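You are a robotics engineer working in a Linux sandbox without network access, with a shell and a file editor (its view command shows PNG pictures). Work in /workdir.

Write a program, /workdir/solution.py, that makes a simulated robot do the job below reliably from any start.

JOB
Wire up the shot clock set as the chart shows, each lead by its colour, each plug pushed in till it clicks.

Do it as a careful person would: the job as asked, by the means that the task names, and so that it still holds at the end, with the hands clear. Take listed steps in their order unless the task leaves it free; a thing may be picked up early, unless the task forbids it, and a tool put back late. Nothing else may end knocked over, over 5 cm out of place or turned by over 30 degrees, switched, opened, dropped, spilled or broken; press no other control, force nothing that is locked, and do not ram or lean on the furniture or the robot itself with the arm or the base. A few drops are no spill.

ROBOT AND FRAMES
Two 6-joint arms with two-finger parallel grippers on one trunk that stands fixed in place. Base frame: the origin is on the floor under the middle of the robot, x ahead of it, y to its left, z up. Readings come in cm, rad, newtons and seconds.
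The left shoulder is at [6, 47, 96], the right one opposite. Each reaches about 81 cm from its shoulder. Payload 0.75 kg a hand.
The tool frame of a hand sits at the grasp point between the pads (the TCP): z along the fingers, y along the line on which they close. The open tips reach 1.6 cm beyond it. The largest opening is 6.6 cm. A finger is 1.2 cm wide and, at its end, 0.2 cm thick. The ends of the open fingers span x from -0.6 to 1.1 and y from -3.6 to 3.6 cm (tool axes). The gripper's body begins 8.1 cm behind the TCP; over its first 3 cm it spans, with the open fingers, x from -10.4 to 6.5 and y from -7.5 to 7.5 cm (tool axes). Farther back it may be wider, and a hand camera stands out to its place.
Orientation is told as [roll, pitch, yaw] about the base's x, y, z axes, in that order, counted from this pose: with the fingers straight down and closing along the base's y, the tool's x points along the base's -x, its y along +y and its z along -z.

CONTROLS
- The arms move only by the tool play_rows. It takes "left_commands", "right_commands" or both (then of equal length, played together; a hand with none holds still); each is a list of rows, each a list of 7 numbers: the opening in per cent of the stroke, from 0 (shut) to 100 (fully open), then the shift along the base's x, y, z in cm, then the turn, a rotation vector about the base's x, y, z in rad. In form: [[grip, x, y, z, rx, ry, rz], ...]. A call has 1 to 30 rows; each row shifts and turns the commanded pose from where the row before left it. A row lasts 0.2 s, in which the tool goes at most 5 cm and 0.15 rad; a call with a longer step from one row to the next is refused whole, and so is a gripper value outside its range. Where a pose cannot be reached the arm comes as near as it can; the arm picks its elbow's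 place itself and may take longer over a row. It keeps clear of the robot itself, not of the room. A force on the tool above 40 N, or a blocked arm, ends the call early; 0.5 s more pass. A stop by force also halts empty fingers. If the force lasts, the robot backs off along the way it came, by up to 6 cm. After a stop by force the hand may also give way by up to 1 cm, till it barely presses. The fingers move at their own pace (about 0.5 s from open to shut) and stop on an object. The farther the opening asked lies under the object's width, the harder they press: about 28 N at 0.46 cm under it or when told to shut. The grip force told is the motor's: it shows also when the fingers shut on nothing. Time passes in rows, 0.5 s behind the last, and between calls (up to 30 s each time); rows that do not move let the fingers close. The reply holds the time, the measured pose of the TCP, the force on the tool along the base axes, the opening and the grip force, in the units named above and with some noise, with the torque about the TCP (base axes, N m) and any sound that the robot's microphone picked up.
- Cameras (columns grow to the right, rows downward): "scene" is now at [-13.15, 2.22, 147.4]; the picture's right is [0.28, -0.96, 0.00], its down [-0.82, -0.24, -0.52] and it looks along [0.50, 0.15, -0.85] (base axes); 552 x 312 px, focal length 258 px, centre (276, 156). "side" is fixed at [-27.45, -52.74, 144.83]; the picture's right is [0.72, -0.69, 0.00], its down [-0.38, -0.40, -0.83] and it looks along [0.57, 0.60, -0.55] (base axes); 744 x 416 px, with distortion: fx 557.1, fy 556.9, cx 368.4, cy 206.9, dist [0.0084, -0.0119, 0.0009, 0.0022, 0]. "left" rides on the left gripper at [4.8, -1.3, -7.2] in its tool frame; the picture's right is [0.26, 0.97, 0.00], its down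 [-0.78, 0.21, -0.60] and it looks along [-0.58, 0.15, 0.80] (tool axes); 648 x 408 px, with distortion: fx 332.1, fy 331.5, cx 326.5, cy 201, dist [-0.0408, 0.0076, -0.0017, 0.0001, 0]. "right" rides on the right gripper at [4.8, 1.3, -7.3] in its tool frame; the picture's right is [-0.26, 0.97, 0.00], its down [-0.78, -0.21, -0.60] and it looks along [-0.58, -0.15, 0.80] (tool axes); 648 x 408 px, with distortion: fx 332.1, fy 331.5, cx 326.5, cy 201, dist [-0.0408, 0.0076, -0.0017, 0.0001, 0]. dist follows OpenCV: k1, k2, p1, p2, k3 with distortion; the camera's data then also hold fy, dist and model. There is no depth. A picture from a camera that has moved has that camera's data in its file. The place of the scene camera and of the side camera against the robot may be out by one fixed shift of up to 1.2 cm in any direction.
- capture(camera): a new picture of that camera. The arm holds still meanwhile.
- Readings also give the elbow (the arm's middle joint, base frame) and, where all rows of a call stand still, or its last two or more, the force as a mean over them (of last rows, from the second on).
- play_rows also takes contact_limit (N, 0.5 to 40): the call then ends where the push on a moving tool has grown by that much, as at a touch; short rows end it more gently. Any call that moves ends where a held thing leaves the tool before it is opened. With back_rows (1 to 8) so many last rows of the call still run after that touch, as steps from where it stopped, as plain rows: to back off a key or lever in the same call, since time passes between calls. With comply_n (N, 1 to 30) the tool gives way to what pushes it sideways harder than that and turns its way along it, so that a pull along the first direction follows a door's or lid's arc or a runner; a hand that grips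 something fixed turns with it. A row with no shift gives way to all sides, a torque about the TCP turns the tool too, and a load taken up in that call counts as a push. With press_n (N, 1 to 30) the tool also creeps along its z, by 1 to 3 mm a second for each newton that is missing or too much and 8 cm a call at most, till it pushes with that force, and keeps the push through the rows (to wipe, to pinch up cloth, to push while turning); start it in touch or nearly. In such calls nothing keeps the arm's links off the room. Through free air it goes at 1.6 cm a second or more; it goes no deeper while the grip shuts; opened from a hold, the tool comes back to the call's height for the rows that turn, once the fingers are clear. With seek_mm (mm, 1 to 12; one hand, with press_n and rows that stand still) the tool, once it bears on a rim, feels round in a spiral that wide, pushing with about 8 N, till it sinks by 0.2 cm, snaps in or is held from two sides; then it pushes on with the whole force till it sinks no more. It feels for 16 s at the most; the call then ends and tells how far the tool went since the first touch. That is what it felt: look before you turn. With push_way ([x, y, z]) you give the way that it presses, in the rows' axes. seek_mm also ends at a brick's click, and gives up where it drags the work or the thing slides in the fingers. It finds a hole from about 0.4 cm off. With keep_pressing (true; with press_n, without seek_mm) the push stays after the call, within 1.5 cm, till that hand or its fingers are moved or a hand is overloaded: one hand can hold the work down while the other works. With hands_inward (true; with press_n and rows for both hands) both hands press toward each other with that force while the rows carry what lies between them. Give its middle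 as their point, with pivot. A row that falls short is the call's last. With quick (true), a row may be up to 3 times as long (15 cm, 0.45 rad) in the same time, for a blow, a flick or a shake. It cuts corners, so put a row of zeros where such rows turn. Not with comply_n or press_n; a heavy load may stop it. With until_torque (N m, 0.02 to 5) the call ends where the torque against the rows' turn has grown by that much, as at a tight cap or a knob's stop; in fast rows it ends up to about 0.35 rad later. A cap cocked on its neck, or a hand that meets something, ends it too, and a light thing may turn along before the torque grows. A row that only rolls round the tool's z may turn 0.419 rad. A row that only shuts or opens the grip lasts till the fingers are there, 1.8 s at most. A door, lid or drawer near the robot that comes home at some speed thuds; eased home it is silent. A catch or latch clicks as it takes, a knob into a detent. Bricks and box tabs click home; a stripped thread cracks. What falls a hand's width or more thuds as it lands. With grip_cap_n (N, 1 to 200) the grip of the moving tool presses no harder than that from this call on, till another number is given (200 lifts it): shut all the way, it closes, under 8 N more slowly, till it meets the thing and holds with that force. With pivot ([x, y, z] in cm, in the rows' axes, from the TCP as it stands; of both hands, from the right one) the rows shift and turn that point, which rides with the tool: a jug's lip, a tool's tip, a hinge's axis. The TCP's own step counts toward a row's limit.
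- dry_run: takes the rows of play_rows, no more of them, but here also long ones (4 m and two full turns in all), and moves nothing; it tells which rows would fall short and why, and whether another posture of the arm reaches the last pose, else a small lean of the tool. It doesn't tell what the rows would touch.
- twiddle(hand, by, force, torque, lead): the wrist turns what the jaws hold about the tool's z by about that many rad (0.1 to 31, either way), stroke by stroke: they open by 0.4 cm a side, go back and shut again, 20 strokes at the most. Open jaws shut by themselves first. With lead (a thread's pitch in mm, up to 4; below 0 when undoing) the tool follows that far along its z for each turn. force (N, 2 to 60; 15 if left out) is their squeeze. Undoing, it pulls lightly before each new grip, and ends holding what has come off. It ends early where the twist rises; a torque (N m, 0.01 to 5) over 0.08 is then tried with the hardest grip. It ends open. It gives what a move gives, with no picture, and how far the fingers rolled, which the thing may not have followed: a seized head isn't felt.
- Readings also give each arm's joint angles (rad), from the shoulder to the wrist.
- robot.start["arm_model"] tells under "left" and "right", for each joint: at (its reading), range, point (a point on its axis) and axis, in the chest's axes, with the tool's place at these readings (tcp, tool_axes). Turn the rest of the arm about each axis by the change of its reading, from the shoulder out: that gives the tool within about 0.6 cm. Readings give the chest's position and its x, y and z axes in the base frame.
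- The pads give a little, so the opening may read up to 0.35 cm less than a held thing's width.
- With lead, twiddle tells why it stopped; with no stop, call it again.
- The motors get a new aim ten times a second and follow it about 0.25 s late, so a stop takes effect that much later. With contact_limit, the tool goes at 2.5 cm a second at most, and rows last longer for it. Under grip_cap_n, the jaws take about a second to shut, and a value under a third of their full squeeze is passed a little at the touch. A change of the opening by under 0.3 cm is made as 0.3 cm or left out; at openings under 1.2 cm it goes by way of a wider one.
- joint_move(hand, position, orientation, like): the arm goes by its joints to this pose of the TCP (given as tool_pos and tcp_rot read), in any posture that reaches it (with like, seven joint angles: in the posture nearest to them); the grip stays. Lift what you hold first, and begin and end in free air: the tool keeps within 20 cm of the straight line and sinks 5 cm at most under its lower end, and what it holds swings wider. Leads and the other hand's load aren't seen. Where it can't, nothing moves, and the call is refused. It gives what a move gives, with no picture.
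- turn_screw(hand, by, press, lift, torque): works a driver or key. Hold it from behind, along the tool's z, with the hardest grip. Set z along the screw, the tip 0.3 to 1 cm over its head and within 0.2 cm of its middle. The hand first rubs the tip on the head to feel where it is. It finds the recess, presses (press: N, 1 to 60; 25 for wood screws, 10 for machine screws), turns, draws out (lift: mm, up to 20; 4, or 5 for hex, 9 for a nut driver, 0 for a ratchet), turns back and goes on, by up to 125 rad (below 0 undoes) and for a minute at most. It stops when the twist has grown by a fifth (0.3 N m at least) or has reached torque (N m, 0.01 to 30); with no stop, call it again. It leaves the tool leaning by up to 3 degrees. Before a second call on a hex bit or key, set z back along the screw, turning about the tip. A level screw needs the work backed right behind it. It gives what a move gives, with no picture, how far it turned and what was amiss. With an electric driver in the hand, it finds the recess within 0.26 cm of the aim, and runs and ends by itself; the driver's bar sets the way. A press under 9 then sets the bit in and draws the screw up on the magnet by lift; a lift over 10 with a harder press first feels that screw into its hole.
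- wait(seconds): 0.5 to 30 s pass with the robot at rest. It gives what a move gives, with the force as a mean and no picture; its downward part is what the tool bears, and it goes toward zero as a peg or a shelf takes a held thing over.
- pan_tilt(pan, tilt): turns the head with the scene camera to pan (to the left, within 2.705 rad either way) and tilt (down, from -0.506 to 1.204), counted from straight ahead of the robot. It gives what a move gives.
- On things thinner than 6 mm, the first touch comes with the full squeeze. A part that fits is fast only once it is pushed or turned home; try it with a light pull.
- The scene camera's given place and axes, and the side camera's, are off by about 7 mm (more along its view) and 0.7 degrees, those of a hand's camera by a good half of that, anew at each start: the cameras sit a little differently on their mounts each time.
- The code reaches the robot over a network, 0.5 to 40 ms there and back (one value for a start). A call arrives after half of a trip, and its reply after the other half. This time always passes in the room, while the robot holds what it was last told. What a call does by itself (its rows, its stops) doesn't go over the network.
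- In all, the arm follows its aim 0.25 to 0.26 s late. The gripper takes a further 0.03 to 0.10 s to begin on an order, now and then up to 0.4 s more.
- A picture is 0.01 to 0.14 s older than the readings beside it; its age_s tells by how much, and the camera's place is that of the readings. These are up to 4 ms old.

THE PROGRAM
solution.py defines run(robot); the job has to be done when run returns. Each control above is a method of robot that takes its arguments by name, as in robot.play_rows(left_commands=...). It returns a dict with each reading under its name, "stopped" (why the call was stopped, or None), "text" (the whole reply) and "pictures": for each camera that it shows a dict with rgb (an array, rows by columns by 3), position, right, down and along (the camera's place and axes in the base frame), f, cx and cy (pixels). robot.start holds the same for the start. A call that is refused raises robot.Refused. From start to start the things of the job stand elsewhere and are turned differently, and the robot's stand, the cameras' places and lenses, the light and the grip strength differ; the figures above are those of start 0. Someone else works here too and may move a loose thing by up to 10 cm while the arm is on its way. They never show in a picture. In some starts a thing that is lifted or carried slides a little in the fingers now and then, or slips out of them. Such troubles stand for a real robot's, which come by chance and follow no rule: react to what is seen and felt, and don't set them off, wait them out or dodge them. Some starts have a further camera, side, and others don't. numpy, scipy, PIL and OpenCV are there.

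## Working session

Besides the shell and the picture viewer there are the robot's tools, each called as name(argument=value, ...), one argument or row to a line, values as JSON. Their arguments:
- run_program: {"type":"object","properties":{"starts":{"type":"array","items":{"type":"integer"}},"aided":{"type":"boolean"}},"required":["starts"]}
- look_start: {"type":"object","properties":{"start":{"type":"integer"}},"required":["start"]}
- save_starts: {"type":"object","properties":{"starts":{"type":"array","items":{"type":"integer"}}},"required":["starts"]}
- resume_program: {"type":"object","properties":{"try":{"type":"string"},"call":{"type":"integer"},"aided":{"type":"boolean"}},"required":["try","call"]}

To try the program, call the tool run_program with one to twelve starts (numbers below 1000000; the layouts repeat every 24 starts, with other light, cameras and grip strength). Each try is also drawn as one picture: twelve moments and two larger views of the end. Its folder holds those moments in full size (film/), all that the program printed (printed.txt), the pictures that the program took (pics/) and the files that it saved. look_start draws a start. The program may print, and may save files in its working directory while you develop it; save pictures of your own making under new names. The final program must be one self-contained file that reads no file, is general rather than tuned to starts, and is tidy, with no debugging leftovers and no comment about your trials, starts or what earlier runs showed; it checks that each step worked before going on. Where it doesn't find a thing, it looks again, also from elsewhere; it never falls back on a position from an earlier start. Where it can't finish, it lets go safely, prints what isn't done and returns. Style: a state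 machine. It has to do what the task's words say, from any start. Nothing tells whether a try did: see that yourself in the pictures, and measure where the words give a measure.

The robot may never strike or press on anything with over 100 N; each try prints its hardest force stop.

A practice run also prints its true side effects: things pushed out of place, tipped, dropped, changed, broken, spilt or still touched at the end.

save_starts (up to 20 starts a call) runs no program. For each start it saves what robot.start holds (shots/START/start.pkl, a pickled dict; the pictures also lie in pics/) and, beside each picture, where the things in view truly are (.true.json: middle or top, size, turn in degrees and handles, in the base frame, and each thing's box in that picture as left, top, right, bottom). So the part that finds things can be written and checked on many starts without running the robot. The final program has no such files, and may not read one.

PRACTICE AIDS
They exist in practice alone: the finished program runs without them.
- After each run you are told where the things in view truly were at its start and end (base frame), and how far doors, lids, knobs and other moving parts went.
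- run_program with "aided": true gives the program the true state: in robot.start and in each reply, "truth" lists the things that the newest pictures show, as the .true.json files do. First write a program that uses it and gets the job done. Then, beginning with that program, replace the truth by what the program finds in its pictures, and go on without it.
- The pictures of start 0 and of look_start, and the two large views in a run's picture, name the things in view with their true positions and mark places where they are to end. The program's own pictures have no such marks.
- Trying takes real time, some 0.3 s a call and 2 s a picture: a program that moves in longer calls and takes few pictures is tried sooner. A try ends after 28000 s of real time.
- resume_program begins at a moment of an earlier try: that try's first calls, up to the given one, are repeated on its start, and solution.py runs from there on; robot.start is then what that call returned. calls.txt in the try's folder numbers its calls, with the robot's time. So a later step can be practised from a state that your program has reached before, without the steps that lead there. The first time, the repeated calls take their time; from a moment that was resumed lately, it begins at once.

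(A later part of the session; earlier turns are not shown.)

```bash
cd /workdir; cat src/70_job.py
```

```text
# ---------------------------------------------------------------------------- the job

class State(Enum):
    LOCATE = auto()  # find the set with the head camera
    SURVEY = auto()  # calibrate the arms on the labels
    CHOOSE = auto()  # take the next socket
    SEARCH = auto()  # find a plug of its colour and a grip for it
    SCOUT = auto()  # look at where the plug is to go
    GRASP = auto()
    STAGE = auto()  # lay the plug down for the other hand or a better grip
    CARRY = auto()
    DOCK = auto()  # bring the tip into the socket
    SEAT = auto()  # push and twist till it clicks
    RELEASE = auto()
    REGRIP = auto()  # take hold again of a plug that is not home
    RECOVER = auto()
    INSPECT = auto()
    FINISH = auto()
    DONE = auto()


class Job:
    """The state machine. Each state is the method of its name, which returns the next state."""

    TRIES = 9
    HEAD_TURNS = [(0.1, 0.85), (0.4, 0.8), (-0.2, 0.75), (0.25, 0.6)]
    SURVEY_VIEWS = {  # (y on the set, distance, yaw, tilt)
        "left": [(29, 31, 0, 5), (16, 21, 15, 25), (3, 26, -15, 10), (31, 21, 0, 25)],
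        "right": [(-16, 31, 0, 5), (-7, 21, 0, 25), (-2, 26, 25, 10), (-27, 21, 0, 25)]}
    DOCK_OFFSETS = [(0, 0), (0, -0.18), (0, 0.18), (0.18, 0), (-0.18, 0), (0, -0.34), (0, 0.34)]
    FIRMEST = {"horn": 11.5, "clock": 10.5, "console": 14.0, "arrow": 11.5}  # N; a device slides under more

    def __init__(self, robot):
        self.robot = robot
        self.calibration = Survey()
        self.planner = Planner(self.calibration)
        self.arms = [Arm(robot, side, self.calibration) for side in ("left", "right")]
        self.arm = self.arms[0]  # the one at work; the other is parked
        self.seated, self.tries, self.pushes = set(), Counter(), Counter()
        self.surveys = self.inspections = 0
        self.last_seen = {}  # colour: where a plug of it lay
        self.failed_styles = []
        self.socket = self.plan = self.taker = self.best_hold = self.trouble = None
        self.hold = None  # the held plug's pose in the tool frame
        self.roll, self.offset = 0.0, (0, 0)

    def run(self):
        state = State.LOCATE
        while state is not State.DONE:
            dbg(state.name, self.socket, self.arm.side)
            try:
                state = getattr(self, state.name.lower())()
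            except (Setback, self.robot.Refused) as setback:
                print(f"{state.name.lower()}, {self.socket or 'the set'}: {setback}")
                dbg('SETBACK', setback)
                if state in (State.RECOVER, State.FINISH):
                    state = State.CHOOSE if state is State.RECOVER else State.DONE
                else:
                    state, self.trouble = State.RECOVER, state
        undone = [f"{socket} ({colour})" for socket, colour in WIRING.items() if socket not in self.seated]
        print("Not done: " + ", ".join(undone) if undone else "All plugs are home.")

    # ------------------------------------------------------------------------ moving and looking

    @property
    def colour(self):
        return WIRING[self.socket]

    def park(self, arm):
        joints = arm.chain.posture(pose((30, arm.chain.points[0, 1], 104), FINGERS_DOWN))
        if np.abs(joints - arm.joints).max() > 0.1:
            arm.follow(self.planner.route(arm, joints, self.hold if arm is self.arm else None), 4.0)

    def travel(self, arm, joints):
        """Takes an arm to a posture, after the other one has made room."""
        for other in self.arms:
            if other is not arm:
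                self.park(other)
        self.arm = arm
        if np.abs(joints - arm.joints).max() > 0.02:
            arm.follow(self.planner.route(arm, joints, self.hold), 4.0 if self.hold is None else 2.5)

    def look_at(self, point, distance, yaw, tilt, arms=None):
        """A view of a point, taken with the open hand that gets it most easily."""
        options = [(*self.planner.vantage(arm, point, distance, yaw, tilt), arm) for arm in arms or self.arms]
        cost, joints, arm = min(options, key=lambda option: option[0] + (option[2] is not self.arm))
        if cost == np.inf:
            return None
        arm.grip = 100.0
        self.travel(arm, joints)
        return arm.look()

    def look_down(self, point, yaw=0, arms=None):
        view = self.look_at((*point[:2], TABLE_Z), 30, yaw, -27, arms)
        if view is not None:
            self.planner.note(view)
            for colour in set(WIRING.values()) - set(self.last_seen):
                for plug in self.lying(view, colour):
                    self.last_seen[colour] = plug[:3, 3]
        return view

    def lying(self, view, colour):
        """The plugs in a view of the table; the hand switch's button is none."""
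        button = self.planner.button
        return [plug for plug in find_lying(Sight(view, view.pose, colour, view.hidden))
                if button is None or np.linalg.norm(apply(plug, (-1.5, 0, 0))[:2] - button[:2]) > 2]

    def read_labels(self, view, widely=False):
        """Learns from the labels in a view, and counts the marks that it saw by socket."""
        hidden = view.fingers.copy()
        plugs = [self.calibration.socket(name) for name in self.planner.plugged]
        if self.hold is not None:
            plugs.append(self.arm.tool @ self.hold)
        hidden |= view.outline([apply(plug, PARTS["barrel"]) for plug in plugs], grow=2)
        seen = self.calibration.observe(self.arm, view, hidden, widely)
        dbg('    labels', dict(seen), self.calibration.state[:3], np.degrees(self.calibration.state[3:6]), np.degrees(self.arm.offsets).round(1), self.calibration.state[18:].reshape(4, 3)[:, :2].ravel())
        return seen

    def doubt_device(self, spread):
        self.calibration.doubt(Survey.SHIFTS[device_of(self.socket)], (spread, spread / 2, spread / 10))

    def check_hold(self, view):
        """Finds out how the plug sits in the fingers."""
        if self.arm.opening < 0.9:
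            self.hold = None
            raise Setback("the plug has slipped out")
        sight = Sight(view, self.arm.mount, self.colour, view.near_finger)
        hold = find_near(sight, self.hold, SLIPS, HELD_SPREAD)
        if hold is None:
            raise Setback("the plug is not seen in the fingers")
        self.hold = hold
        dbg('    hold', apply(GRIPS[0] @ hold, [3, 0, 0]), _eul(GRIPS[0] @ hold), self.arm.opening)

    def well_held(self):
        """Whether the pads have the plug by its barrel, and not at their very ends."""
        along = (PINCH[0] - self.hold[0, 3]) / self.hold[0, 0]
        return -2.75 < along < -0.8 and -0.3 < apply(self.hold, (along, 0, 0))[2] < 1.6

    def depth_seen(self, view):
        """How deep the view shows a plug in the socket, or None."""
        socket = self.calibration.socket(self.socket)
        plug = find_near(Sight(view, view.pose, self.colour, view.fingers), socket, DEPTHS, PLUGGED_SPREAD)
        dbg('    depth seen', None if plug is None else apply(inverse(socket) @ plug, (PIN_LENGTH, 0, 0)))
        return None if plug is None else apply(inverse(socket) @ plug, (PIN_LENGTH, 0, 0))[0]

    def examine(self):
        """How deep a plug is in the socket, or None if no view from any side shows one."""
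        for yaw, tilt in ((0, 15), (30, 10), (-30, 10)):
            view = self.look_at(apply(self.calibration.socket(self.socket), (-1, 0, 0)), 17, yaw, tilt)
            if view is not None:
                self.doubt_device(0.1)
                self.read_labels(view)
                depth = self.depth_seen(view)
                if depth is not None:
                    return depth
        return None

    def at_depth(self, depth, twist=0.0):
        return plugging(self.calibration.socket(self.socket), self.hold, depth, self.roll + twist, self.offset)

    def depth(self):
        """How deep the held plug's tip is in the socket, as far as the arm can tell."""
        dbg('      tip', apply(inverse(self.calibration.socket(self.socket)) @ self.arm.tool @ self.hold, (PIN_LENGTH, 0, 0)) + (PIN_LENGTH - 3, 0, 0), _truth(self))
        return apply(inverse(self.calibration.socket(self.socket)) @ self.arm.tool @ self.hold, (PIN_LENGTH, 0, 0))[0]

    def strokes(self, depths, twists):
        """The path on which the held plug goes evenly from one depth to another while it turns through the twists."""
        twists = np.hstack([twists[0], *(np.linspace(a, b, 2 + abs(b - a) // 7)[1:] for a, b in zip(twists, twists[1:]))])
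        return np.array([self.arm.reach(self.at_depth(*step)) for step in zip(np.linspace(*depths, len(twists)), twists)])

    def push(self, advance, twists, force):
        """Turns the plug through the twists while pushing it. Gives its depth after that."""
        depth = self.depth()
        self.arm.drive(self.strokes((depth, depth + advance), twists), 1.0, force * self.calibration.socket(self.socket)[:3, 0])
        dbg('    stroke', round(float(force), 1), twists)
        return self.depth()

    def let_go(self, distance):
        """Opens the fingers and draws them back."""
        self.hold = None
        self.arm.set_opening(3.0)
        self.arm.glide(backed(self.arm.tool, distance))

    def choose_taker(self):
        """Settles which arm plugs in at this socket best, and with which hold. Gives the costs by arm and tilt."""
        costs = {(arm, tilt): self.planner.twist(arm, self.socket, inverse(grip_pose(tilt)))[0] + TILTS[tilt]
                 for arm, tilt in product(self.arms, TILTS)}
        dbg('    takers', {(arm.side, tilt): round(float(cost), 2) for (arm, tilt), cost in costs.items() if cost < np.inf})
        if min(costs.values()) == np.inf:
            raise Setback("no arm reaches the socket")
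        self.taker, tilt = min(costs, key=costs.get)
        self.best_hold = inverse(grip_pose(tilt))
        return costs

    # ------------------------------------------------------------------------ the states

    def locate(self):
        self.surveys += 1
        self.calibration.trusted = False
        for arm in self.arms:
            self.park(arm)
        for pan, tilt in self.HEAD_TURNS:
            self.robot.pan_tilt(pan=pan, tilt=tilt)
            place = find_horn(View(self.robot.capture(camera="scene")["pictures"]["scene"]))
            if place is not None:
                self.calibration.restart(place)
                return State.SURVEY
        raise Setback("the set is not in sight")

    def survey(self):
        for arm in self.arms:
            for y in (34, 20, 44):
                view = self.look_down(apply(self.calibration.frame(), (-20, y * np.sign(arm.chain.points[0, 1]), 0)), arms=[arm])
                mount = view and fit_mount([view], arm.opening, arm.nominal_mount)
                if mount is not None:
                    arm.mount = mount
                    break
            good = 0
            for y, *way in self.SURVEY_VIEWS[arm.side]:
                view = self.look_at(apply(self.calibration.frame(), (0, y, LABEL_Z)), *way, arms=[arm])
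                good += view is not None and self.read_labels(view, widely=True).total() > 0
            if good < 3:
                raise Setback(f"the {arm.side} camera does not find the labels")
        self.planner.overviews.clear()
        self.calibration.trusted = True
        return State.CHOOSE

    def choose(self):
        if not self.calibration.trusted:
            return State.LOCATE if self.surveys < 5 else State.FINISH
        due = [socket for socket in WIRING if socket not in self.seated and self.tries[socket] < self.TRIES]
        if not due:
            return State.INSPECT if self.inspections < 3 else State.FINISH
        socket = min(due, key=lambda name: self.tries[name] // 4)
        if socket != self.socket:
            self.socket, self.failed_styles = socket, []
        self.tries[socket] += 1
        return State.REGRIP if socket in self.planner.plugged else State.SEARCH

    def search(self):
        costs = self.choose_taker()
        frame = self.calibration.frame()
        start = self.last_seen.get(self.colour, self.calibration.socket(self.socket)[:3, 3])
        stations = [apply(frame, (-17, y, 0)) for y in range(-42, 55, 12)]
        stations.sort(key=lambda station: abs(station[1] - start[1]))
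        looks = [(start - (3, 0, 0), 0)] * (self.colour in self.last_seen) + [(station, 0) for station in stations]
        looks += [(station + (x, 6, 0), yaw) for station in stations for x, yaw in ((7, 30), (-7, -30))]
        loose = sum(colour == self.colour and socket not in self.planner.plugged for socket, colour in WIRING.items())
        options, patience = [], 3
        for point, yaw in looks:
            view = self.look_down(point, yaw)
            for plug in self.lying(view, self.colour) if view else []:
                options += [self.planner.grasp(arm, plug, view, costs, self.failed_styles) for arm in self.arms]
                dbg('    options', *[(g.arm.side, round(float(g.cost), 2), STYLES[g.style].tolist(), bool(g.direct)) for g in options[-2:] if g.cost < np.inf])
                self.last_seen[self.colour] = plug[:3, 3]
            self.plan = min(options, key=lambda grasp: grasp.cost, default=None)
            if self.plan is not None and self.plan.cost < np.inf:
                places = np.array([grasp.plug[:3, 3] for grasp in options])
                patience -= 1
                if loose == 1 or np.ptp(places, axis=0).max() > 1.5 or self.plan.cost < min(costs.values()) + 1.5 or not patience:
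                    return State.SCOUT
        raise Setback(f"no {self.colour} plug is found that can be gripped")

    def scout(self):
        arm = self.plan.arm
        if not self.plan.direct:
            tool = self.planner.spot(arm, inverse(grip_pose(STYLES[self.plan.style, 0])), self.taker, self.best_hold, self.socket)
            self.look_down(tool[:3, 3], arms=[arm])
            return State.GRASP
        for distance, tilt, doubt in ((19, 25, 0.05), (21, 10, 0.5), (28, 5, 3.0)):
            view = self.look_at(apply(self.calibration.socket(self.socket), (0, 0, -1)), distance, 0, tilt, [arm])
            self.doubt_device(doubt)
            if view and self.read_labels(view, widely=doubt > 0.1)[self.socket] >= 3:
                return State.GRASP
        self.calibration.trusted = False
        raise Setback("the socket is not where it was")

    def grasp(self):
        arm, plug, grip = self.plan.arm, self.plan.plug, GRIPS[self.plan.style]
        self.failed_styles.append(self.plan.style)
        arm.grip = 100 * STYLES[self.plan.style, 4] / arm.STROKE
        self.travel(arm, arm.posture(backed(upright(plug) @ grip, 7)))
        view = arm.look()
        sights = [Sight(view, view.pose, self.colour, view.fingers)]
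        near = [other for other in find_lying(sights[0]) if np.abs(apply(inverse(plug) @ other, [(0, 0, 0), (-3, 0, 0)])
                                                                   - [(0, 0, 0), (-3, 0, 0)]).max() < 1.8]
        if not near:
            self.failed_styles.pop()
            raise Setback("the plug is no longer where it was seen")
        plug = near[0]
        arm.glide(backed(upright(plug) @ grip, 3.4))
        arm.creep(backed(upright(plug) @ grip, 2.5), gain=1.0)
        view = arm.look()
        sights.append(Sight(view, view.pose, self.colour, view.fingers))
        plug = fit_plug(sights, plug, LYING_SPREAD)[0]
        dbg('    plug', plug[:3, 3], _eul(plug))
        if fit_plug(sights[1:], plug, LYING_SPREAD / 4, rough=False)[1] < 0.5:
            raise Setback("the plug is no longer where it was seen")
        for distance in (1.6, 0.9, 0.4, 0.0):
            arm.creep(backed(upright(plug) @ grip, distance))
        arm.set_opening(0)
        dbg('    closed', arm.opening)
        if not 1.15 < arm.opening < 1.55:
            raise Setback(f"the fingers closed on {arm.opening} cm, not on the plug")
        self.hold = inverse(grip_pose(STYLES[self.plan.style, 0], along=STYLES[self.plan.style, 3]))
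        self.last_seen[self.colour] = plug[:3, 3]
        arm.glide(backed(arm.tool, 7), 1.5)
        self.check_hold(arm.look())
        return State.CARRY if self.plan.direct else State.STAGE

    def stage(self):
        arm = self.arm
        tool = self.planner.spot(arm, self.hold, self.taker, self.best_hold, self.socket)
        plug = tool @ squared(self.hold)
        self.travel(arm, arm.posture(backed(tool, 7)))
        with suppress(Setback):
            self.check_hold(arm.look())
        if self.hold is None:
            raise Setback("the plug has slipped out")
        tool = plug @ inverse(squared(self.hold))
        arm.glide(shifted(tool, (0, 0, 1.8)))
        for height in (1.0, 0.45, 0.1):
            arm.creep(shifted(tool, (0, 0, height)))
        self.let_go(7)
        self.last_seen[self.colour], self.failed_styles = plug[:3, 3], []
        return State.CHOOSE

    def carry(self):
        arm = self.arm
        cost, self.roll = self.planner.twist(arm, self.socket, self.hold)
        dbg('    twist', round(cost, 2), self.roll)
        if cost == np.inf or not self.well_held():
            return State.STAGE
        self.offset = (0, 0)
        self.travel(arm, arm.posture(self.at_depth(-5)))
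        view = arm.look()
        self.check_hold(view)
        self.read_labels(view)
        cost, self.roll = self.planner.twist(arm, self.socket, self.hold)
        if cost == np.inf or not self.well_held():
            return State.STAGE
        arm.glide(self.at_depth(-4.5, TWIST))
        for twists, gain in (((TWIST, -TWIST), 0.8), ((-TWIST, 0), 0.5)):  # learns the joints' bias for the twisting
            arm.follow(self.strokes((-4.5, -4.5), twists), 1.0, gain)
        return State.DOCK

    def dock(self):
        arm = self.arm
        for self.offset in self.DOCK_OFFSETS:
            arm.follow(self.strokes((self.depth(), -3.0), (0, 0)), 1.5, gain=0.0)
            seen = Counter()
            for depth in (-2.5, -2.0, -1.5, -1.0, -0.65, -0.4):
                arm.creep(self.at_depth(depth))
                if depth in (-2.0, -1.0):
                    view = arm.look()
                    self.check_hold(view)
                    seen += self.read_labels(view)
            if not seen[self.socket] or not self.well_held():
                raise Setback("the plug is not lined up with the socket")
            lead, way = arm.aim - arm.wanted + 0.5 * (arm.wanted - arm.joints), self.calibration.socket(self.socket)[:3, 0]
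            for force in (0, 0, 1.5, 3, 4.5, 6, 7, 7):
                joints = arm.reach(shifted(self.at_depth(self.depth() + (0.2 if force else 0.35)), (0, 0, 0.03)))
                arm.steer([joints + lead + arm.give(joints, force * way)], 0.6)
                if self.depth() > 0.75:
                    self.planner.plugged.add(self.socket)
                    return State.SEAT
            print(f"dock, {self.socket}: the tip missed the hole")
        raise Setback("the tip does not find the hole")

    def seat(self):
        """Twisting eases the plug in under a push that is too light to slide the device."""
        arm, firmest = self.arm, self.FIRMEST[device_of(self.socket)]
        self.pushes[self.socket] += 1
        arm.clicked, force = False, 3.0
        depths = [self.push(0.3, (0, TWIST), force)]
        while not arm.clicked and depths[-1] < PIN_LENGTH + 1.0 and len(depths) < 30:
            loose = depths[-1] < 1.6
            depths.append(self.push(0.45 if loose else 0.22, (TWIST, -TWIST, TWIST), force))
            lacking = (0.4 if loose else 0.2) - (depths[-1] - depths[-2])
            force = np.clip(force + (5 if loose else 10) * lacking, -2, firmest)
            if len(depths) % 7 == 0 and not arm.clicked:
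                self.check_hold(arm.look())
                depths = list(np.add(depths, self.depth() - depths[-1]))
                if not self.well_held() or (force == firmest and depths[-1] - depths[-5] < 0.08):
                    break
        if arm.clicked:
            self.seated.add(self.socket)
        self.push(0.1, (TWIST, -TWIST, 0) if arm.clicked else (TWIST, 0), force - 1)
        return State.RELEASE

    def release(self):
        self.arm.relax()
        self.let_go(5)
        self.doubt_device(0.5)
        self.arm.set_opening(self.arm.STROKE)
        view = self.arm.look()
        if not self.read_labels(view)[self.socket]:
            self.doubt_device(1.0)
            self.read_labels(view, widely=True)
        self.judge(self.depth_seen(view) or self.examine())
        self.arm.glide(backed(self.arm.tool, 3))
        return State.CHOOSE

    def judge(self, depth):
        """Books what is known of the socket, given how deep its plug is seen to be."""
        if depth is None:
            self.seated.discard(self.socket)
            self.planner.plugged.discard(self.socket)
        elif depth < PIN_LENGTH - 0.45:
            self.seated.discard(self.socket)
        elif depth > PIN_LENGTH - 0.2 and self.pushes[self.socket] > 1:
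            self.seated.add(self.socket)

    def regrip(self):
        self.choose_taker()
        arm = self.taker
        self.roll, self.offset = self.planner.twist(arm, self.socket, self.best_hold)[1], (0, 0)
        depth = self.examine()
        if depth is None:
            self.judge(depth)
            return State.SEARCH

        def tool():
            return plugging(self.calibration.socket(self.socket), self.best_hold, depth, self.roll)

        arm.grip = 100 * 3.0 / arm.STROKE
        self.travel(arm, arm.posture(backed(tool(), 6)))
        arm.glide(backed(tool(), 3.4))
        arm.creep(backed(tool(), 2.5), gain=1.0)
        view = arm.look()
        self.read_labels(view)
        depth = self.depth_seen(view) or depth
        for distance in (1.6, 0.9, 0.4, 0.0):
            arm.creep(backed(tool(), distance))
        arm.set_opening(0)
        if not 1.15 < arm.opening < 1.55:
            raise Setback(f"the fingers closed on {arm.opening} cm, not on the plug")
        self.hold = self.best_hold
        self.check_hold(arm.look())
        return State.SEAT

    def recover(self):
        """Gets the hand empty and out into free air."""
        arm = self.arm
        arm.relax()
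        if self.hold is not None and arm.opening > 0.9 and self.socket not in self.planner.plugged:
            if self.trouble is State.DOCK:
                arm.glide(arm.tool @ self.hold @ pose((-4, 0, 0)) @ inverse(self.hold))
            if self.trouble is not State.STAGE:
                return State.STAGE
            with suppress(Setback):
                arm.follow(self.planner.lowering(arm, self.hold))
        self.hold = None
        if arm.opening < 2.0:
            arm.set_opening(3.0)
        if arm.tool[2, 3] < SOCKET_Z + 3:
            arm.glide(backed(arm.tool, 6))
        return State.CHOOSE

    def inspect(self):
        self.inspections += 1
        before = set(self.seated)
        for self.socket in sorted(before, key=lambda name: -SOCKETS[name][0]):
            self.judge(self.examine())
        return State.FINISH if self.seated == before else State.CHOOSE

    def finish(self):
        for arm in sorted(self.arms, key=lambda arm: arm is not self.arm):
            self.park(arm)
        return State.DONE


def run(robot):
    Job(robot).run()
```

```bash
cd /workdir; cat dev/f1.py; cat dev/f2.py; cat dev/build.sh; cat dev/debug.py; nproc
```

```text
import pickle,numpy as np,sys,time,json,glob
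sys.path.insert(0,'dev')
from replay import *
S=load('solution.py'); hit=miss=false=0; t0=time.time(); n=0
for k in range(40):
    st=pickle.load(open('shots/%d/start.pkl'%k,'rb'))
    class R: start=st
    for cam in ('left','right'):
        A=S.Arm(R,cam,S.Survey()); v=S.View(st['pictures'][cam]); v.fingers=v.outline(S.finger_solids(6.6),A.mount,grow=8)
        T=[t for f in glob.glob('shots/%d/pics/*.true.json'%k) for t in json.load(open(f))['things']]
        B=[S.apply(S.pose(t['centre'],S.heading(t['yaw'])),S.box_corners(-np.array(t['size'])/2,np.array(t['size'])/2)) for t in T if t['name'] in('game horn','shot clock','game console','possession arrow')]
        hid=v.fingers|v.outline(B,grow=25)
        for c in ('red','blue','yellow','white'):
            P={tuple(t['centre']) for t in T if t['name']==c+' plug'}; F=S.find_lying(S.Sight(v,v.pose,c,hid)); n+=1
            F=[f for f in F if 15<f[0,3]<55]
            for p in P:
                px=v.project(np.array([p])+[[0,-3.5,0],[0,3.5,0],[0,0,0]])
                if not v.holds(px,15).all() or hid[px[:,1].astype(int),px[:,0].astype(int)].any() or np.linalg.norm(p-v.pose[:3,3])>46: continue
                if any(np.linalg.norm(f[:2,3]-p[:2])<4 and f[1,0]>0 for f in F): hit+=1
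                else: miss+=1; print('miss',k,cam,c,p,[(f[:3,3],round(S.yaw_of(f))) for f in F])
            for f in F:
                if not any(np.linalg.norm(f[:2,3]-p[:2])<4 for p in P) or f[1,0]<0: false+=1; print('false',k,cam,c,f[:3,3],round(S.yaw_of(f)))
print(hit,miss,false,(time.time()-t0)/n)
import pickle,numpy as np,sys,time,json,glob
sys.path.insert(0,'dev')
from replay import *
S=load('solution.py'); S.dbg=print; ims=[]
for k,cam,c,p in ((0,'left','yellow',(37,32,73.7)),(8,'left','yellow',(44,32,73.7)),(15,'left','yellow',(45,35,73.7)),(17,'right','white',(43,-13,74.8)),(20,'left','yellow',(43,33,73.7)),(30,'left','yellow',(38,39,73.7)),(31,'right','white',(39,-10,74.8)),(34,'right','white',(46,-13,74.8)),(34,'left','blue',(31.5,26,74)),(19,'right','red',(27.6,-17,74.1))):
    st=pickle.load(open('shots/%d/start.pkl'%k,'rb')); v=S.View(st['pictures'][cam]); si=S.Sight(v,v.pose,c,np.zeros(v.rgb.shape[:2],bool)); print(k,c); 
    x,y=v.project(p); cut=lambda im:cv2.resize(cv2.getRectSubPix(im,(90,70),(float(x),float(y))),None,fx=3,fy=3,interpolation=cv2.INTER_CUBIC)
    si.hidden[:]=1; si.hidden[max(int(y)-50,0):int(y)+50,max(int(x)-70,0):int(x)+70]=0; S.find_lying(si)
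    ims.append(np.vstack([cut(v.rgb[...,::-1].astype(np.uint8)),cut((np.dstack([si.dark,si.colour,si.colour])*255).astype(np.uint8))]))
sheet(ims,5)
#!/bin/sh
cd /workdir; cat src/[1-8]*.py "$@" > solution.py; python3 -m py_compile solution.py


# ---- development only
import pickle as _pk, time as _tm
np.set_printoptions(precision=2, suppress=True, linewidth=200)
_LOG = open('log.txt', 'w')
_SPY = []; _TRUTH = []
def _truth(job):
    dev = {'horn': 'game horn', 'clock': 'shot clock', 'console': 'game console', 'arrow': 'possession arrow'}[device_of(job.socket)]
    m = job.calibration.socket(job.socket)[:3, 3]
    return ' '.join('%s%s/%s' % (t['name'][:6], t['centre'], t.get('yaw') if 'plug' not in t['name'] else t.get('tilt')) for t in _TRUTH if dev[-5:] in t['name'] or (t['name'] == job.colour + ' plug' and np.linalg.norm(t['centre'] - m) < 7))
def dbg(*a): print('#%d' % len(_SPY[0].calls) if _SPY else '', *a, file=_LOG, flush=True)
def _eul(p): return Rotation.from_matrix(p[:3, :3]).as_euler('xyz', degrees=True)
class _Spy:
    def __init__(s, r):
        s.r = r; s.start = r.start; s.Refused = r.Refused; s.calls = []; s.old = []
        if 'RESUME' in globals():
            s.start, old = _pk.load(open('/workdir/runs/%s/calls.pkl' % RESUME[0], 'rb')); s.old = old[:RESUME[1]]
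    def __getattr__(s, n):
        def f(**k):
            if len(s.calls) < len(s.old):
                c = s.old[len(s.calls)]; assert c[0] == n, (len(s.calls), c[0], n); s.calls.append(c); e = dict(c[2])
                if 'refused' in e: raise s.Refused(e['refused'])
                e['pictures'] = {c: {**p, 'rgb': cv2.imdecode(p['rgb'], 1)} for c, p in e['pictures'].items()}
                return e
            try: d = getattr(s.r, n)(**k)
            except s.Refused as x:
                s.calls.append((n, k, {'refused': str(x)})); dbg('REFUSED', n, x); raise
            e = dict(d)
            if 'pictures' in e: e['pictures'] = {c: {**p, 'rgb': cv2.imencode('.png', np.ascontiguousarray(p['rgb']))[1]} for c, p in e['pictures'].items()}
            s.calls.append((n, k, e))
            if d.get('truth'): _TRUTH[:] = d['truth']
            if d.get('heard'): dbg('HEARD', d['heard'])
            if d.get('stopped'): dbg('STOPPED', d['stopped'])
            return d
        return f
_VIEWS = {}; _T0 = _tm.time()
_look = Arm.look
def _spy_look(a):
    v = _look(a); _VIEWS[len(_SPY[0].calls)] = (v, a.mount, a.opening, a.survey.frame(), a.side); return v
Arm.look = _spy_look
_run = run
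def run(robot):
    spy = _Spy(robot); _SPY.append(spy)
    try: _run(spy)
    except Exception:
        import traceback; dbg(traceback.format_exc()); raise
    finally:
        dbg('END real', round(_tm.time() - _T0), 'cpu', round(_tm.process_time()))
        _pk.dump((spy.start, spy.calls), open('calls.pkl', 'wb'))
        _pk.dump({k: dict({n: x for n, x in v.__dict__.items() if n in ('pose', 'focal', 'centre', 'dist', 'size', 'joints')}, mount=m, opening=o, frame=f, side=s) for k, (v, m, o, f, s) in _VIEWS.items()}, open('views.pkl', 'wb'))
2
```

```bash
cd /workdir; cat src/10_geometry.py src/20_camera.py
```

```text
"""Wires up the shot clock set: seven plugs, each into the socket that the chart gives it.

The hand cameras do all fine work. The printed labels on the set calibrate both arms as they go,
and a model of the plug is fitted to the pictures, on the table and in the fingers.
Lengths are in cm, poses are 4 x 4 matrices, and angles are in rad unless they say degrees.
"""
from collections import Counter, deque
from contextlib import suppress
from dataclasses import dataclass
from enum import Enum, auto
from itertools import product

import cv2
import numpy as np
from scipy.linalg import block_diag
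from scipy.optimize import least_squares
from scipy.spatial.transform import Rotation

# ---------------------------------------------------------------------------- the set and its chart
# The set's frame: x = 0 is the mouth of the sockets and x goes into them, y runs to the left from
# the middle of the devices' board, z is the height over the floor.

TABLE_Z = 73.0
BOARD_Z = 74.0
SOCKET_Z = 77.6
LABEL_X, LABEL_Z = 0.05, 75.795
SOCKETS = {  # name: (y, label, width of the label)
    "horn INPUT": (33.0, "INPUT", 3.89),
    "clock HORN": (21.5, "HORN", 3.93),
    "clock INPUT": (12.5, "INPUT", 3.89),
    "console ARROW": (2.5, "ARROW", 3.89),
    "console DATA": (-3.5, "DATA", 3.72),
    "console CLOCK": (-9.5, "CLOCK", 3.915),
    "console SWITCH": (-15.5, "SWITCH", 3.88),
    "arrow INPUT": (-30.0, "INPUT", 3.89),
}
DEVICES = {  # name: (low corner, high corner)
    "horn": ((0, 27.5, BOARD_Z), (9, 38.5, 85.5)),
    "clock": ((0, 9, BOARD_Z), (9, 25, 87.5)),
    "console": ((0, -19, BOARD_Z), (9.5, 6, 81)),
    "arrow": ((0, -38, BOARD_Z), (9, -22, 85.5)),
}
BOARD = ((-1.2, -40, TABLE_Z), (10.8, 40, BOARD_Z))
CHART = ((13, -35, TABLE_Z), (35, 25, 108))
WIRING = {  # socket: colour of its lead, in the order of the work
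    "console SWITCH": "white",
    "arrow INPUT": "yellow",
    "console CLOCK": "blue",
    "console ARROW": "yellow",
    "clock INPUT": "blue",
    "horn INPUT": "red",
    "clock HORN": "red",
}

# A plug's frame: x runs toward the tip, from the shoulder where the pin leaves the barrel.
# Each part is a list of (x, radius).
PIN = [(0.0, 0.3175), (2.85, 0.3175), (3.0, 0.18)]
BARREL = [(0.0, 0.757), (-2.75, 0.757), (-3.0, 0.54)]
BOOT = [(-3.0, 0.42), (-4.0, 0.29)]
CABLE = [(-4.0, 0.25), (-4.8, 0.25)]
PIN_LENGTH = PIN[-1][0]
PLUG_RADIUS = 0.7


def device_of(socket):
    return socket.split()[0]


# ---------------------------------------------------------------------------- poses

def turn(vector):
    return cv2.Rodrigues(np.asarray(vector, float))[0]


def turn_vector(matrix):
    return Rotation.from_matrix(matrix).as_rotvec()


def pose(position=(0, 0, 0), axes=np.eye(3)):
    result = np.eye(4)
    result[:3, :3], result[:3, 3] = axes, position
    return result


def apply(frames, points):
    """The points as one frame, or each of many frames, places them."""
    points = np.asarray(points, float)
    return points @ np.swapaxes(frames[..., :3, :3], -1, -2) + (frames[..., None, :3, 3] if frames.ndim > 2 else frames[:3, 3])


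def inverse(frame):
    return pose(-frame[:3, :3].T @ frame[:3, 3], frame[:3, :3].T)


def nudged(frame, step):
    """The frame shifted by step[:3] and turned about its own origin by step[3:]."""
    return pose(frame[:3, 3] + step[:3], turn(step[3:]) @ frame[:3, :3])


def shifted(frame, shift):
    return pose(frame[:3, 3] + shift, frame[:3, :3])


def difference(goal, frame):
    """The step for which nudged(frame, step) is the goal."""
    return np.r_[goal[:3, 3] - frame[:3, 3], turn_vector(goal[:3, :3] @ frame[:3, :3].T)]


def heading(yaw, pitch=0.0, roll=0.0):
    """Axes from degrees; a positive pitch lowers x."""
    return Rotation.from_euler("xyz", [roll, pitch, yaw], degrees=True).as_matrix()


def yaw_of(frame):
    return float(np.degrees(np.arctan2(frame[1, 0], frame[0, 0])))


def unit(vectors):
    return vectors / (np.linalg.norm(vectors, axis=-1, keepdims=True) + 1e-12)


def cross_matrix(v):
    return np.array([[0, -v[2], v[1]], [v[2], 0, -v[0]], [-v[1], v[0], 0]])


def soften(errors, knee=2.0):
    """Residuals whose squares grow only slowly past the knee, so that outliers count for little."""
    return np.sign(errors) * knee * np.sqrt(np.log1p((errors / knee) ** 2))


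FINGERS_DOWN = np.diag([-1.0, 1.0, -1.0])


def hand_axes(yaw, tilt):
    """The tool's axes for a camera that looks toward yaw, with the fingertips tilted that way."""
    return heading(yaw, -tilt) @ FINGERS_DOWN


# ---------------------------------------------------------------------------- pictures

class View:
    """A picture with its lens and the pose of its camera."""

    def __init__(self, picture):
        self.rgb = np.asarray(picture["rgb"], np.float32)
        self.light = self.rgb[..., 1:].mean(2)
        axes = np.array([picture["right"], picture["down"], picture["along"]], float).T
        self.pose = pose(picture["position"], Rotation.from_matrix(axes).as_matrix())
        self.focal = np.array([picture["f"], picture.get("fy", picture["f"])], float)
        self.centre = np.array([picture["cx"], picture["cy"]], float)
        self.dist = np.array(picture.get("dist", np.zeros(5)), float)
        self.size = np.array(self.rgb.shape[1::-1])

    def project(self, points, camera=None):
        """Pixels of points; camera is the camera's pose in the frame of the points."""
        camera = self.pose if camera is None else camera
        local = (np.asarray(points, float) - camera[:3, 3]) @ camera[:3, :3]
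        depth = np.maximum(local[..., 2], 0.05)
        x, y = local[..., 0] / depth, local[..., 1] / depth
        k1, k2, p1, p2, k3 = self.dist
        r2 = np.minimum(x * x + y * y, 3.0)
        gain = 1 + r2 * (k1 + r2 * (k2 + r2 * k3))
        bent = np.stack([x * gain + 2 * p1 * x * y + p2 * (r2 + 2 * x * x),
                         y * gain + 2 * p2 * x * y + p1 * (r2 + 2 * y * y)], -1)
        return bent * self.focal + self.centre

    def rays(self, pixels, camera=None):
        camera = self.pose if camera is None else camera
        lens = np.array([[self.focal[0], 0, self.centre[0]], [0, self.focal[1], self.centre[1]], [0, 0, 1]])
        flat = cv2.undistortPoints(np.asarray(pixels, float).reshape(-1, 1, 2), lens, self.dist)[:, 0]
        return np.c_[flat, np.ones(len(flat))] @ camera[:3, :3].T

    def at_height(self, pixels, z):
        """Where the pixels' rays meet the level z; far away for rays that do not."""
        rays, eye = self.rays(pixels), self.pose[:3, 3]
        return eye + rays * ((z - eye[2]) / np.minimum(rays[:, 2], -1e-3))[:, None]

    def holds(self, pixels, margin=2):
        return np.all((pixels >= margin) & (pixels <= self.size - 1 - margin), axis=-1)

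    def outline(self, solids, camera=None, grow=0):
        """A mask of the convex solids, each given by its corners."""
        camera = self.pose if camera is None else camera
        mask = np.zeros(self.rgb.shape[:2], np.uint8)
        for corners in solids:
            corners = np.asarray(corners, float)
            depth = (corners - camera[:3, 3]) @ camera[:3, 2] - 1.0
            cuts = [a + (b - a) * da / (da - db) for a, da in zip(corners, depth) if da > 0
                    for b, db in zip(corners, depth) if db <= 0]
            ahead = np.array([*corners[depth > 0], *cuts])
            if len(ahead) >= 3:
                hull = cv2.convexHull(self.project(ahead, camera).round().astype(np.int32))
                cv2.fillConvexPoly(mask, hull, 1)
        return cv2.dilate(mask, np.ones((2 * grow + 1,) * 2, np.uint8)) > 0


def sample(image, pixels):
    """The image's values at a table of pixels."""
    return cv2.remap(image, pixels.astype(np.float32), None, cv2.INTER_LINEAR, borderMode=cv2.BORDER_REPLICATE)


def box_corners(low, high):
    return np.array([(x, y, z) for x in (low[0], high[0]) for y in (low[1], high[1]) for z in (low[2], high[2])], float)


def summit(before, top, after):
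    """How far a parabola's summit lies from the middle one of three values."""
    return 0.5 * (before - after) / np.minimum(before - 2 * top + after, -1e-9)


def find_edges(image, pixels, normals, reach, least):
    """The steepest fall (in colour: change) along each normal, within reach: its pixel, and whether there is one."""
    steps = np.arange(-reach - 1.0, reach + 1.1, 0.5)
    profiles = sample(image, pixels[:, None] + steps[:, None] * normals[:, None])
    falls, steps = profiles[:, :-4] - profiles[:, 4:], steps[2:-2]
    if falls.ndim == 3:
        falls = np.linalg.norm(falls, axis=2)
    best = np.argmax(falls * (1 - 0.3 * (steps / reach) ** 2), axis=1)
    inner, rows = best.clip(1, len(steps) - 2), np.arange(len(best))
    fine = summit(falls[rows, inner - 1], falls[rows, inner], falls[rows, inner + 1]).clip(-1, 1)
    found = (best == inner) & (falls[rows, inner] > least)
    return pixels + (steps[inner] + 0.5 * fine)[:, None] * normals, found


# ---------------------------------------------------------------------------- the fingers in the picture

# Edges of one finger that show against the table, as (from, to, samples); y counts from the pad.
FINGER_EDGES = [((-1.80, 0.438, -3.0), (-0.195, 0.0, 1.6), 14),
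                ((-0.195, 0.0, 1.6), (0.805, 0.0, 1.6), 6),
                ((0.805, 0.17, 1.6), (1.53, 1.734, -2.0), 14)]
FINGERTIP = np.array([0.305, 0.0, 1.6])
FINGER_SOLID = np.array([(-0.195, 0, 1.6), (0.805, 0, 1.6), (-0.195, 0.17, 1.6), (0.805, 0.17, 1.6),
                         (-2.7, 0.65, -5.5), (2.35, 0.6, -4.3), (-2.4, 2.6, -4.5), (2.1, 2.6, -3.8),
                         (2.75, 0.65, -5.3), (2.75, 2.7, -5.3)])


def finger_solids(opening):
    return [(FINGER_SOLID + (0, opening / 2, 0)) * (1, side, 1) for side in (-1, 1)]


def fit_mount(views, opening, nominal):
    """The hand camera's pose in the tool frame, from the open fingers' outline, or None."""
    points, along = [], []
    for side in (-1, 1):
        for start, end, count in FINGER_EDGES:
            line = (np.linspace(start, end, count + 2)[1:-1] + (0, opening / 2, 0)) * (1, side, 1)
            points += list(line)
            along += [side * (line[1] - line[0])] * count
    points, along = np.array(points), np.array(along)
    shades = [-np.minimum(cv2.GaussianBlur(view.rgb.mean(2), (0, 0), 0.8), 150) for view in views]
    project, step = views[0].project, np.zeros(6)
    for reach in (36, 24, 12, 6, 4):
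        pixels = project(points, nudged(nominal, step))
        normals = unit(project(points + 0.1 * along, nudged(nominal, step)) - pixels)[:, ::-1] * (1, -1)
        edges = [find_edges(shade, pixels, normals, reach, 15) for shade in shades]

        def misses(trial):
            seen = project(points, nudged(nominal, trial))
            return np.concatenate([((seen - edge) * normals).sum(1)[found] for edge, found in edges])

        spread = np.repeat([0.3, 0.004], 3)
        step = least_squares(lambda trial: np.r_[soften(misses(trial) * 10 / reach, 1.0), trial / spread], step).x
    return nudged(nominal, step) if np.sum(np.abs(misses(step)) < 1) > 0.6 * len(points) else None
```

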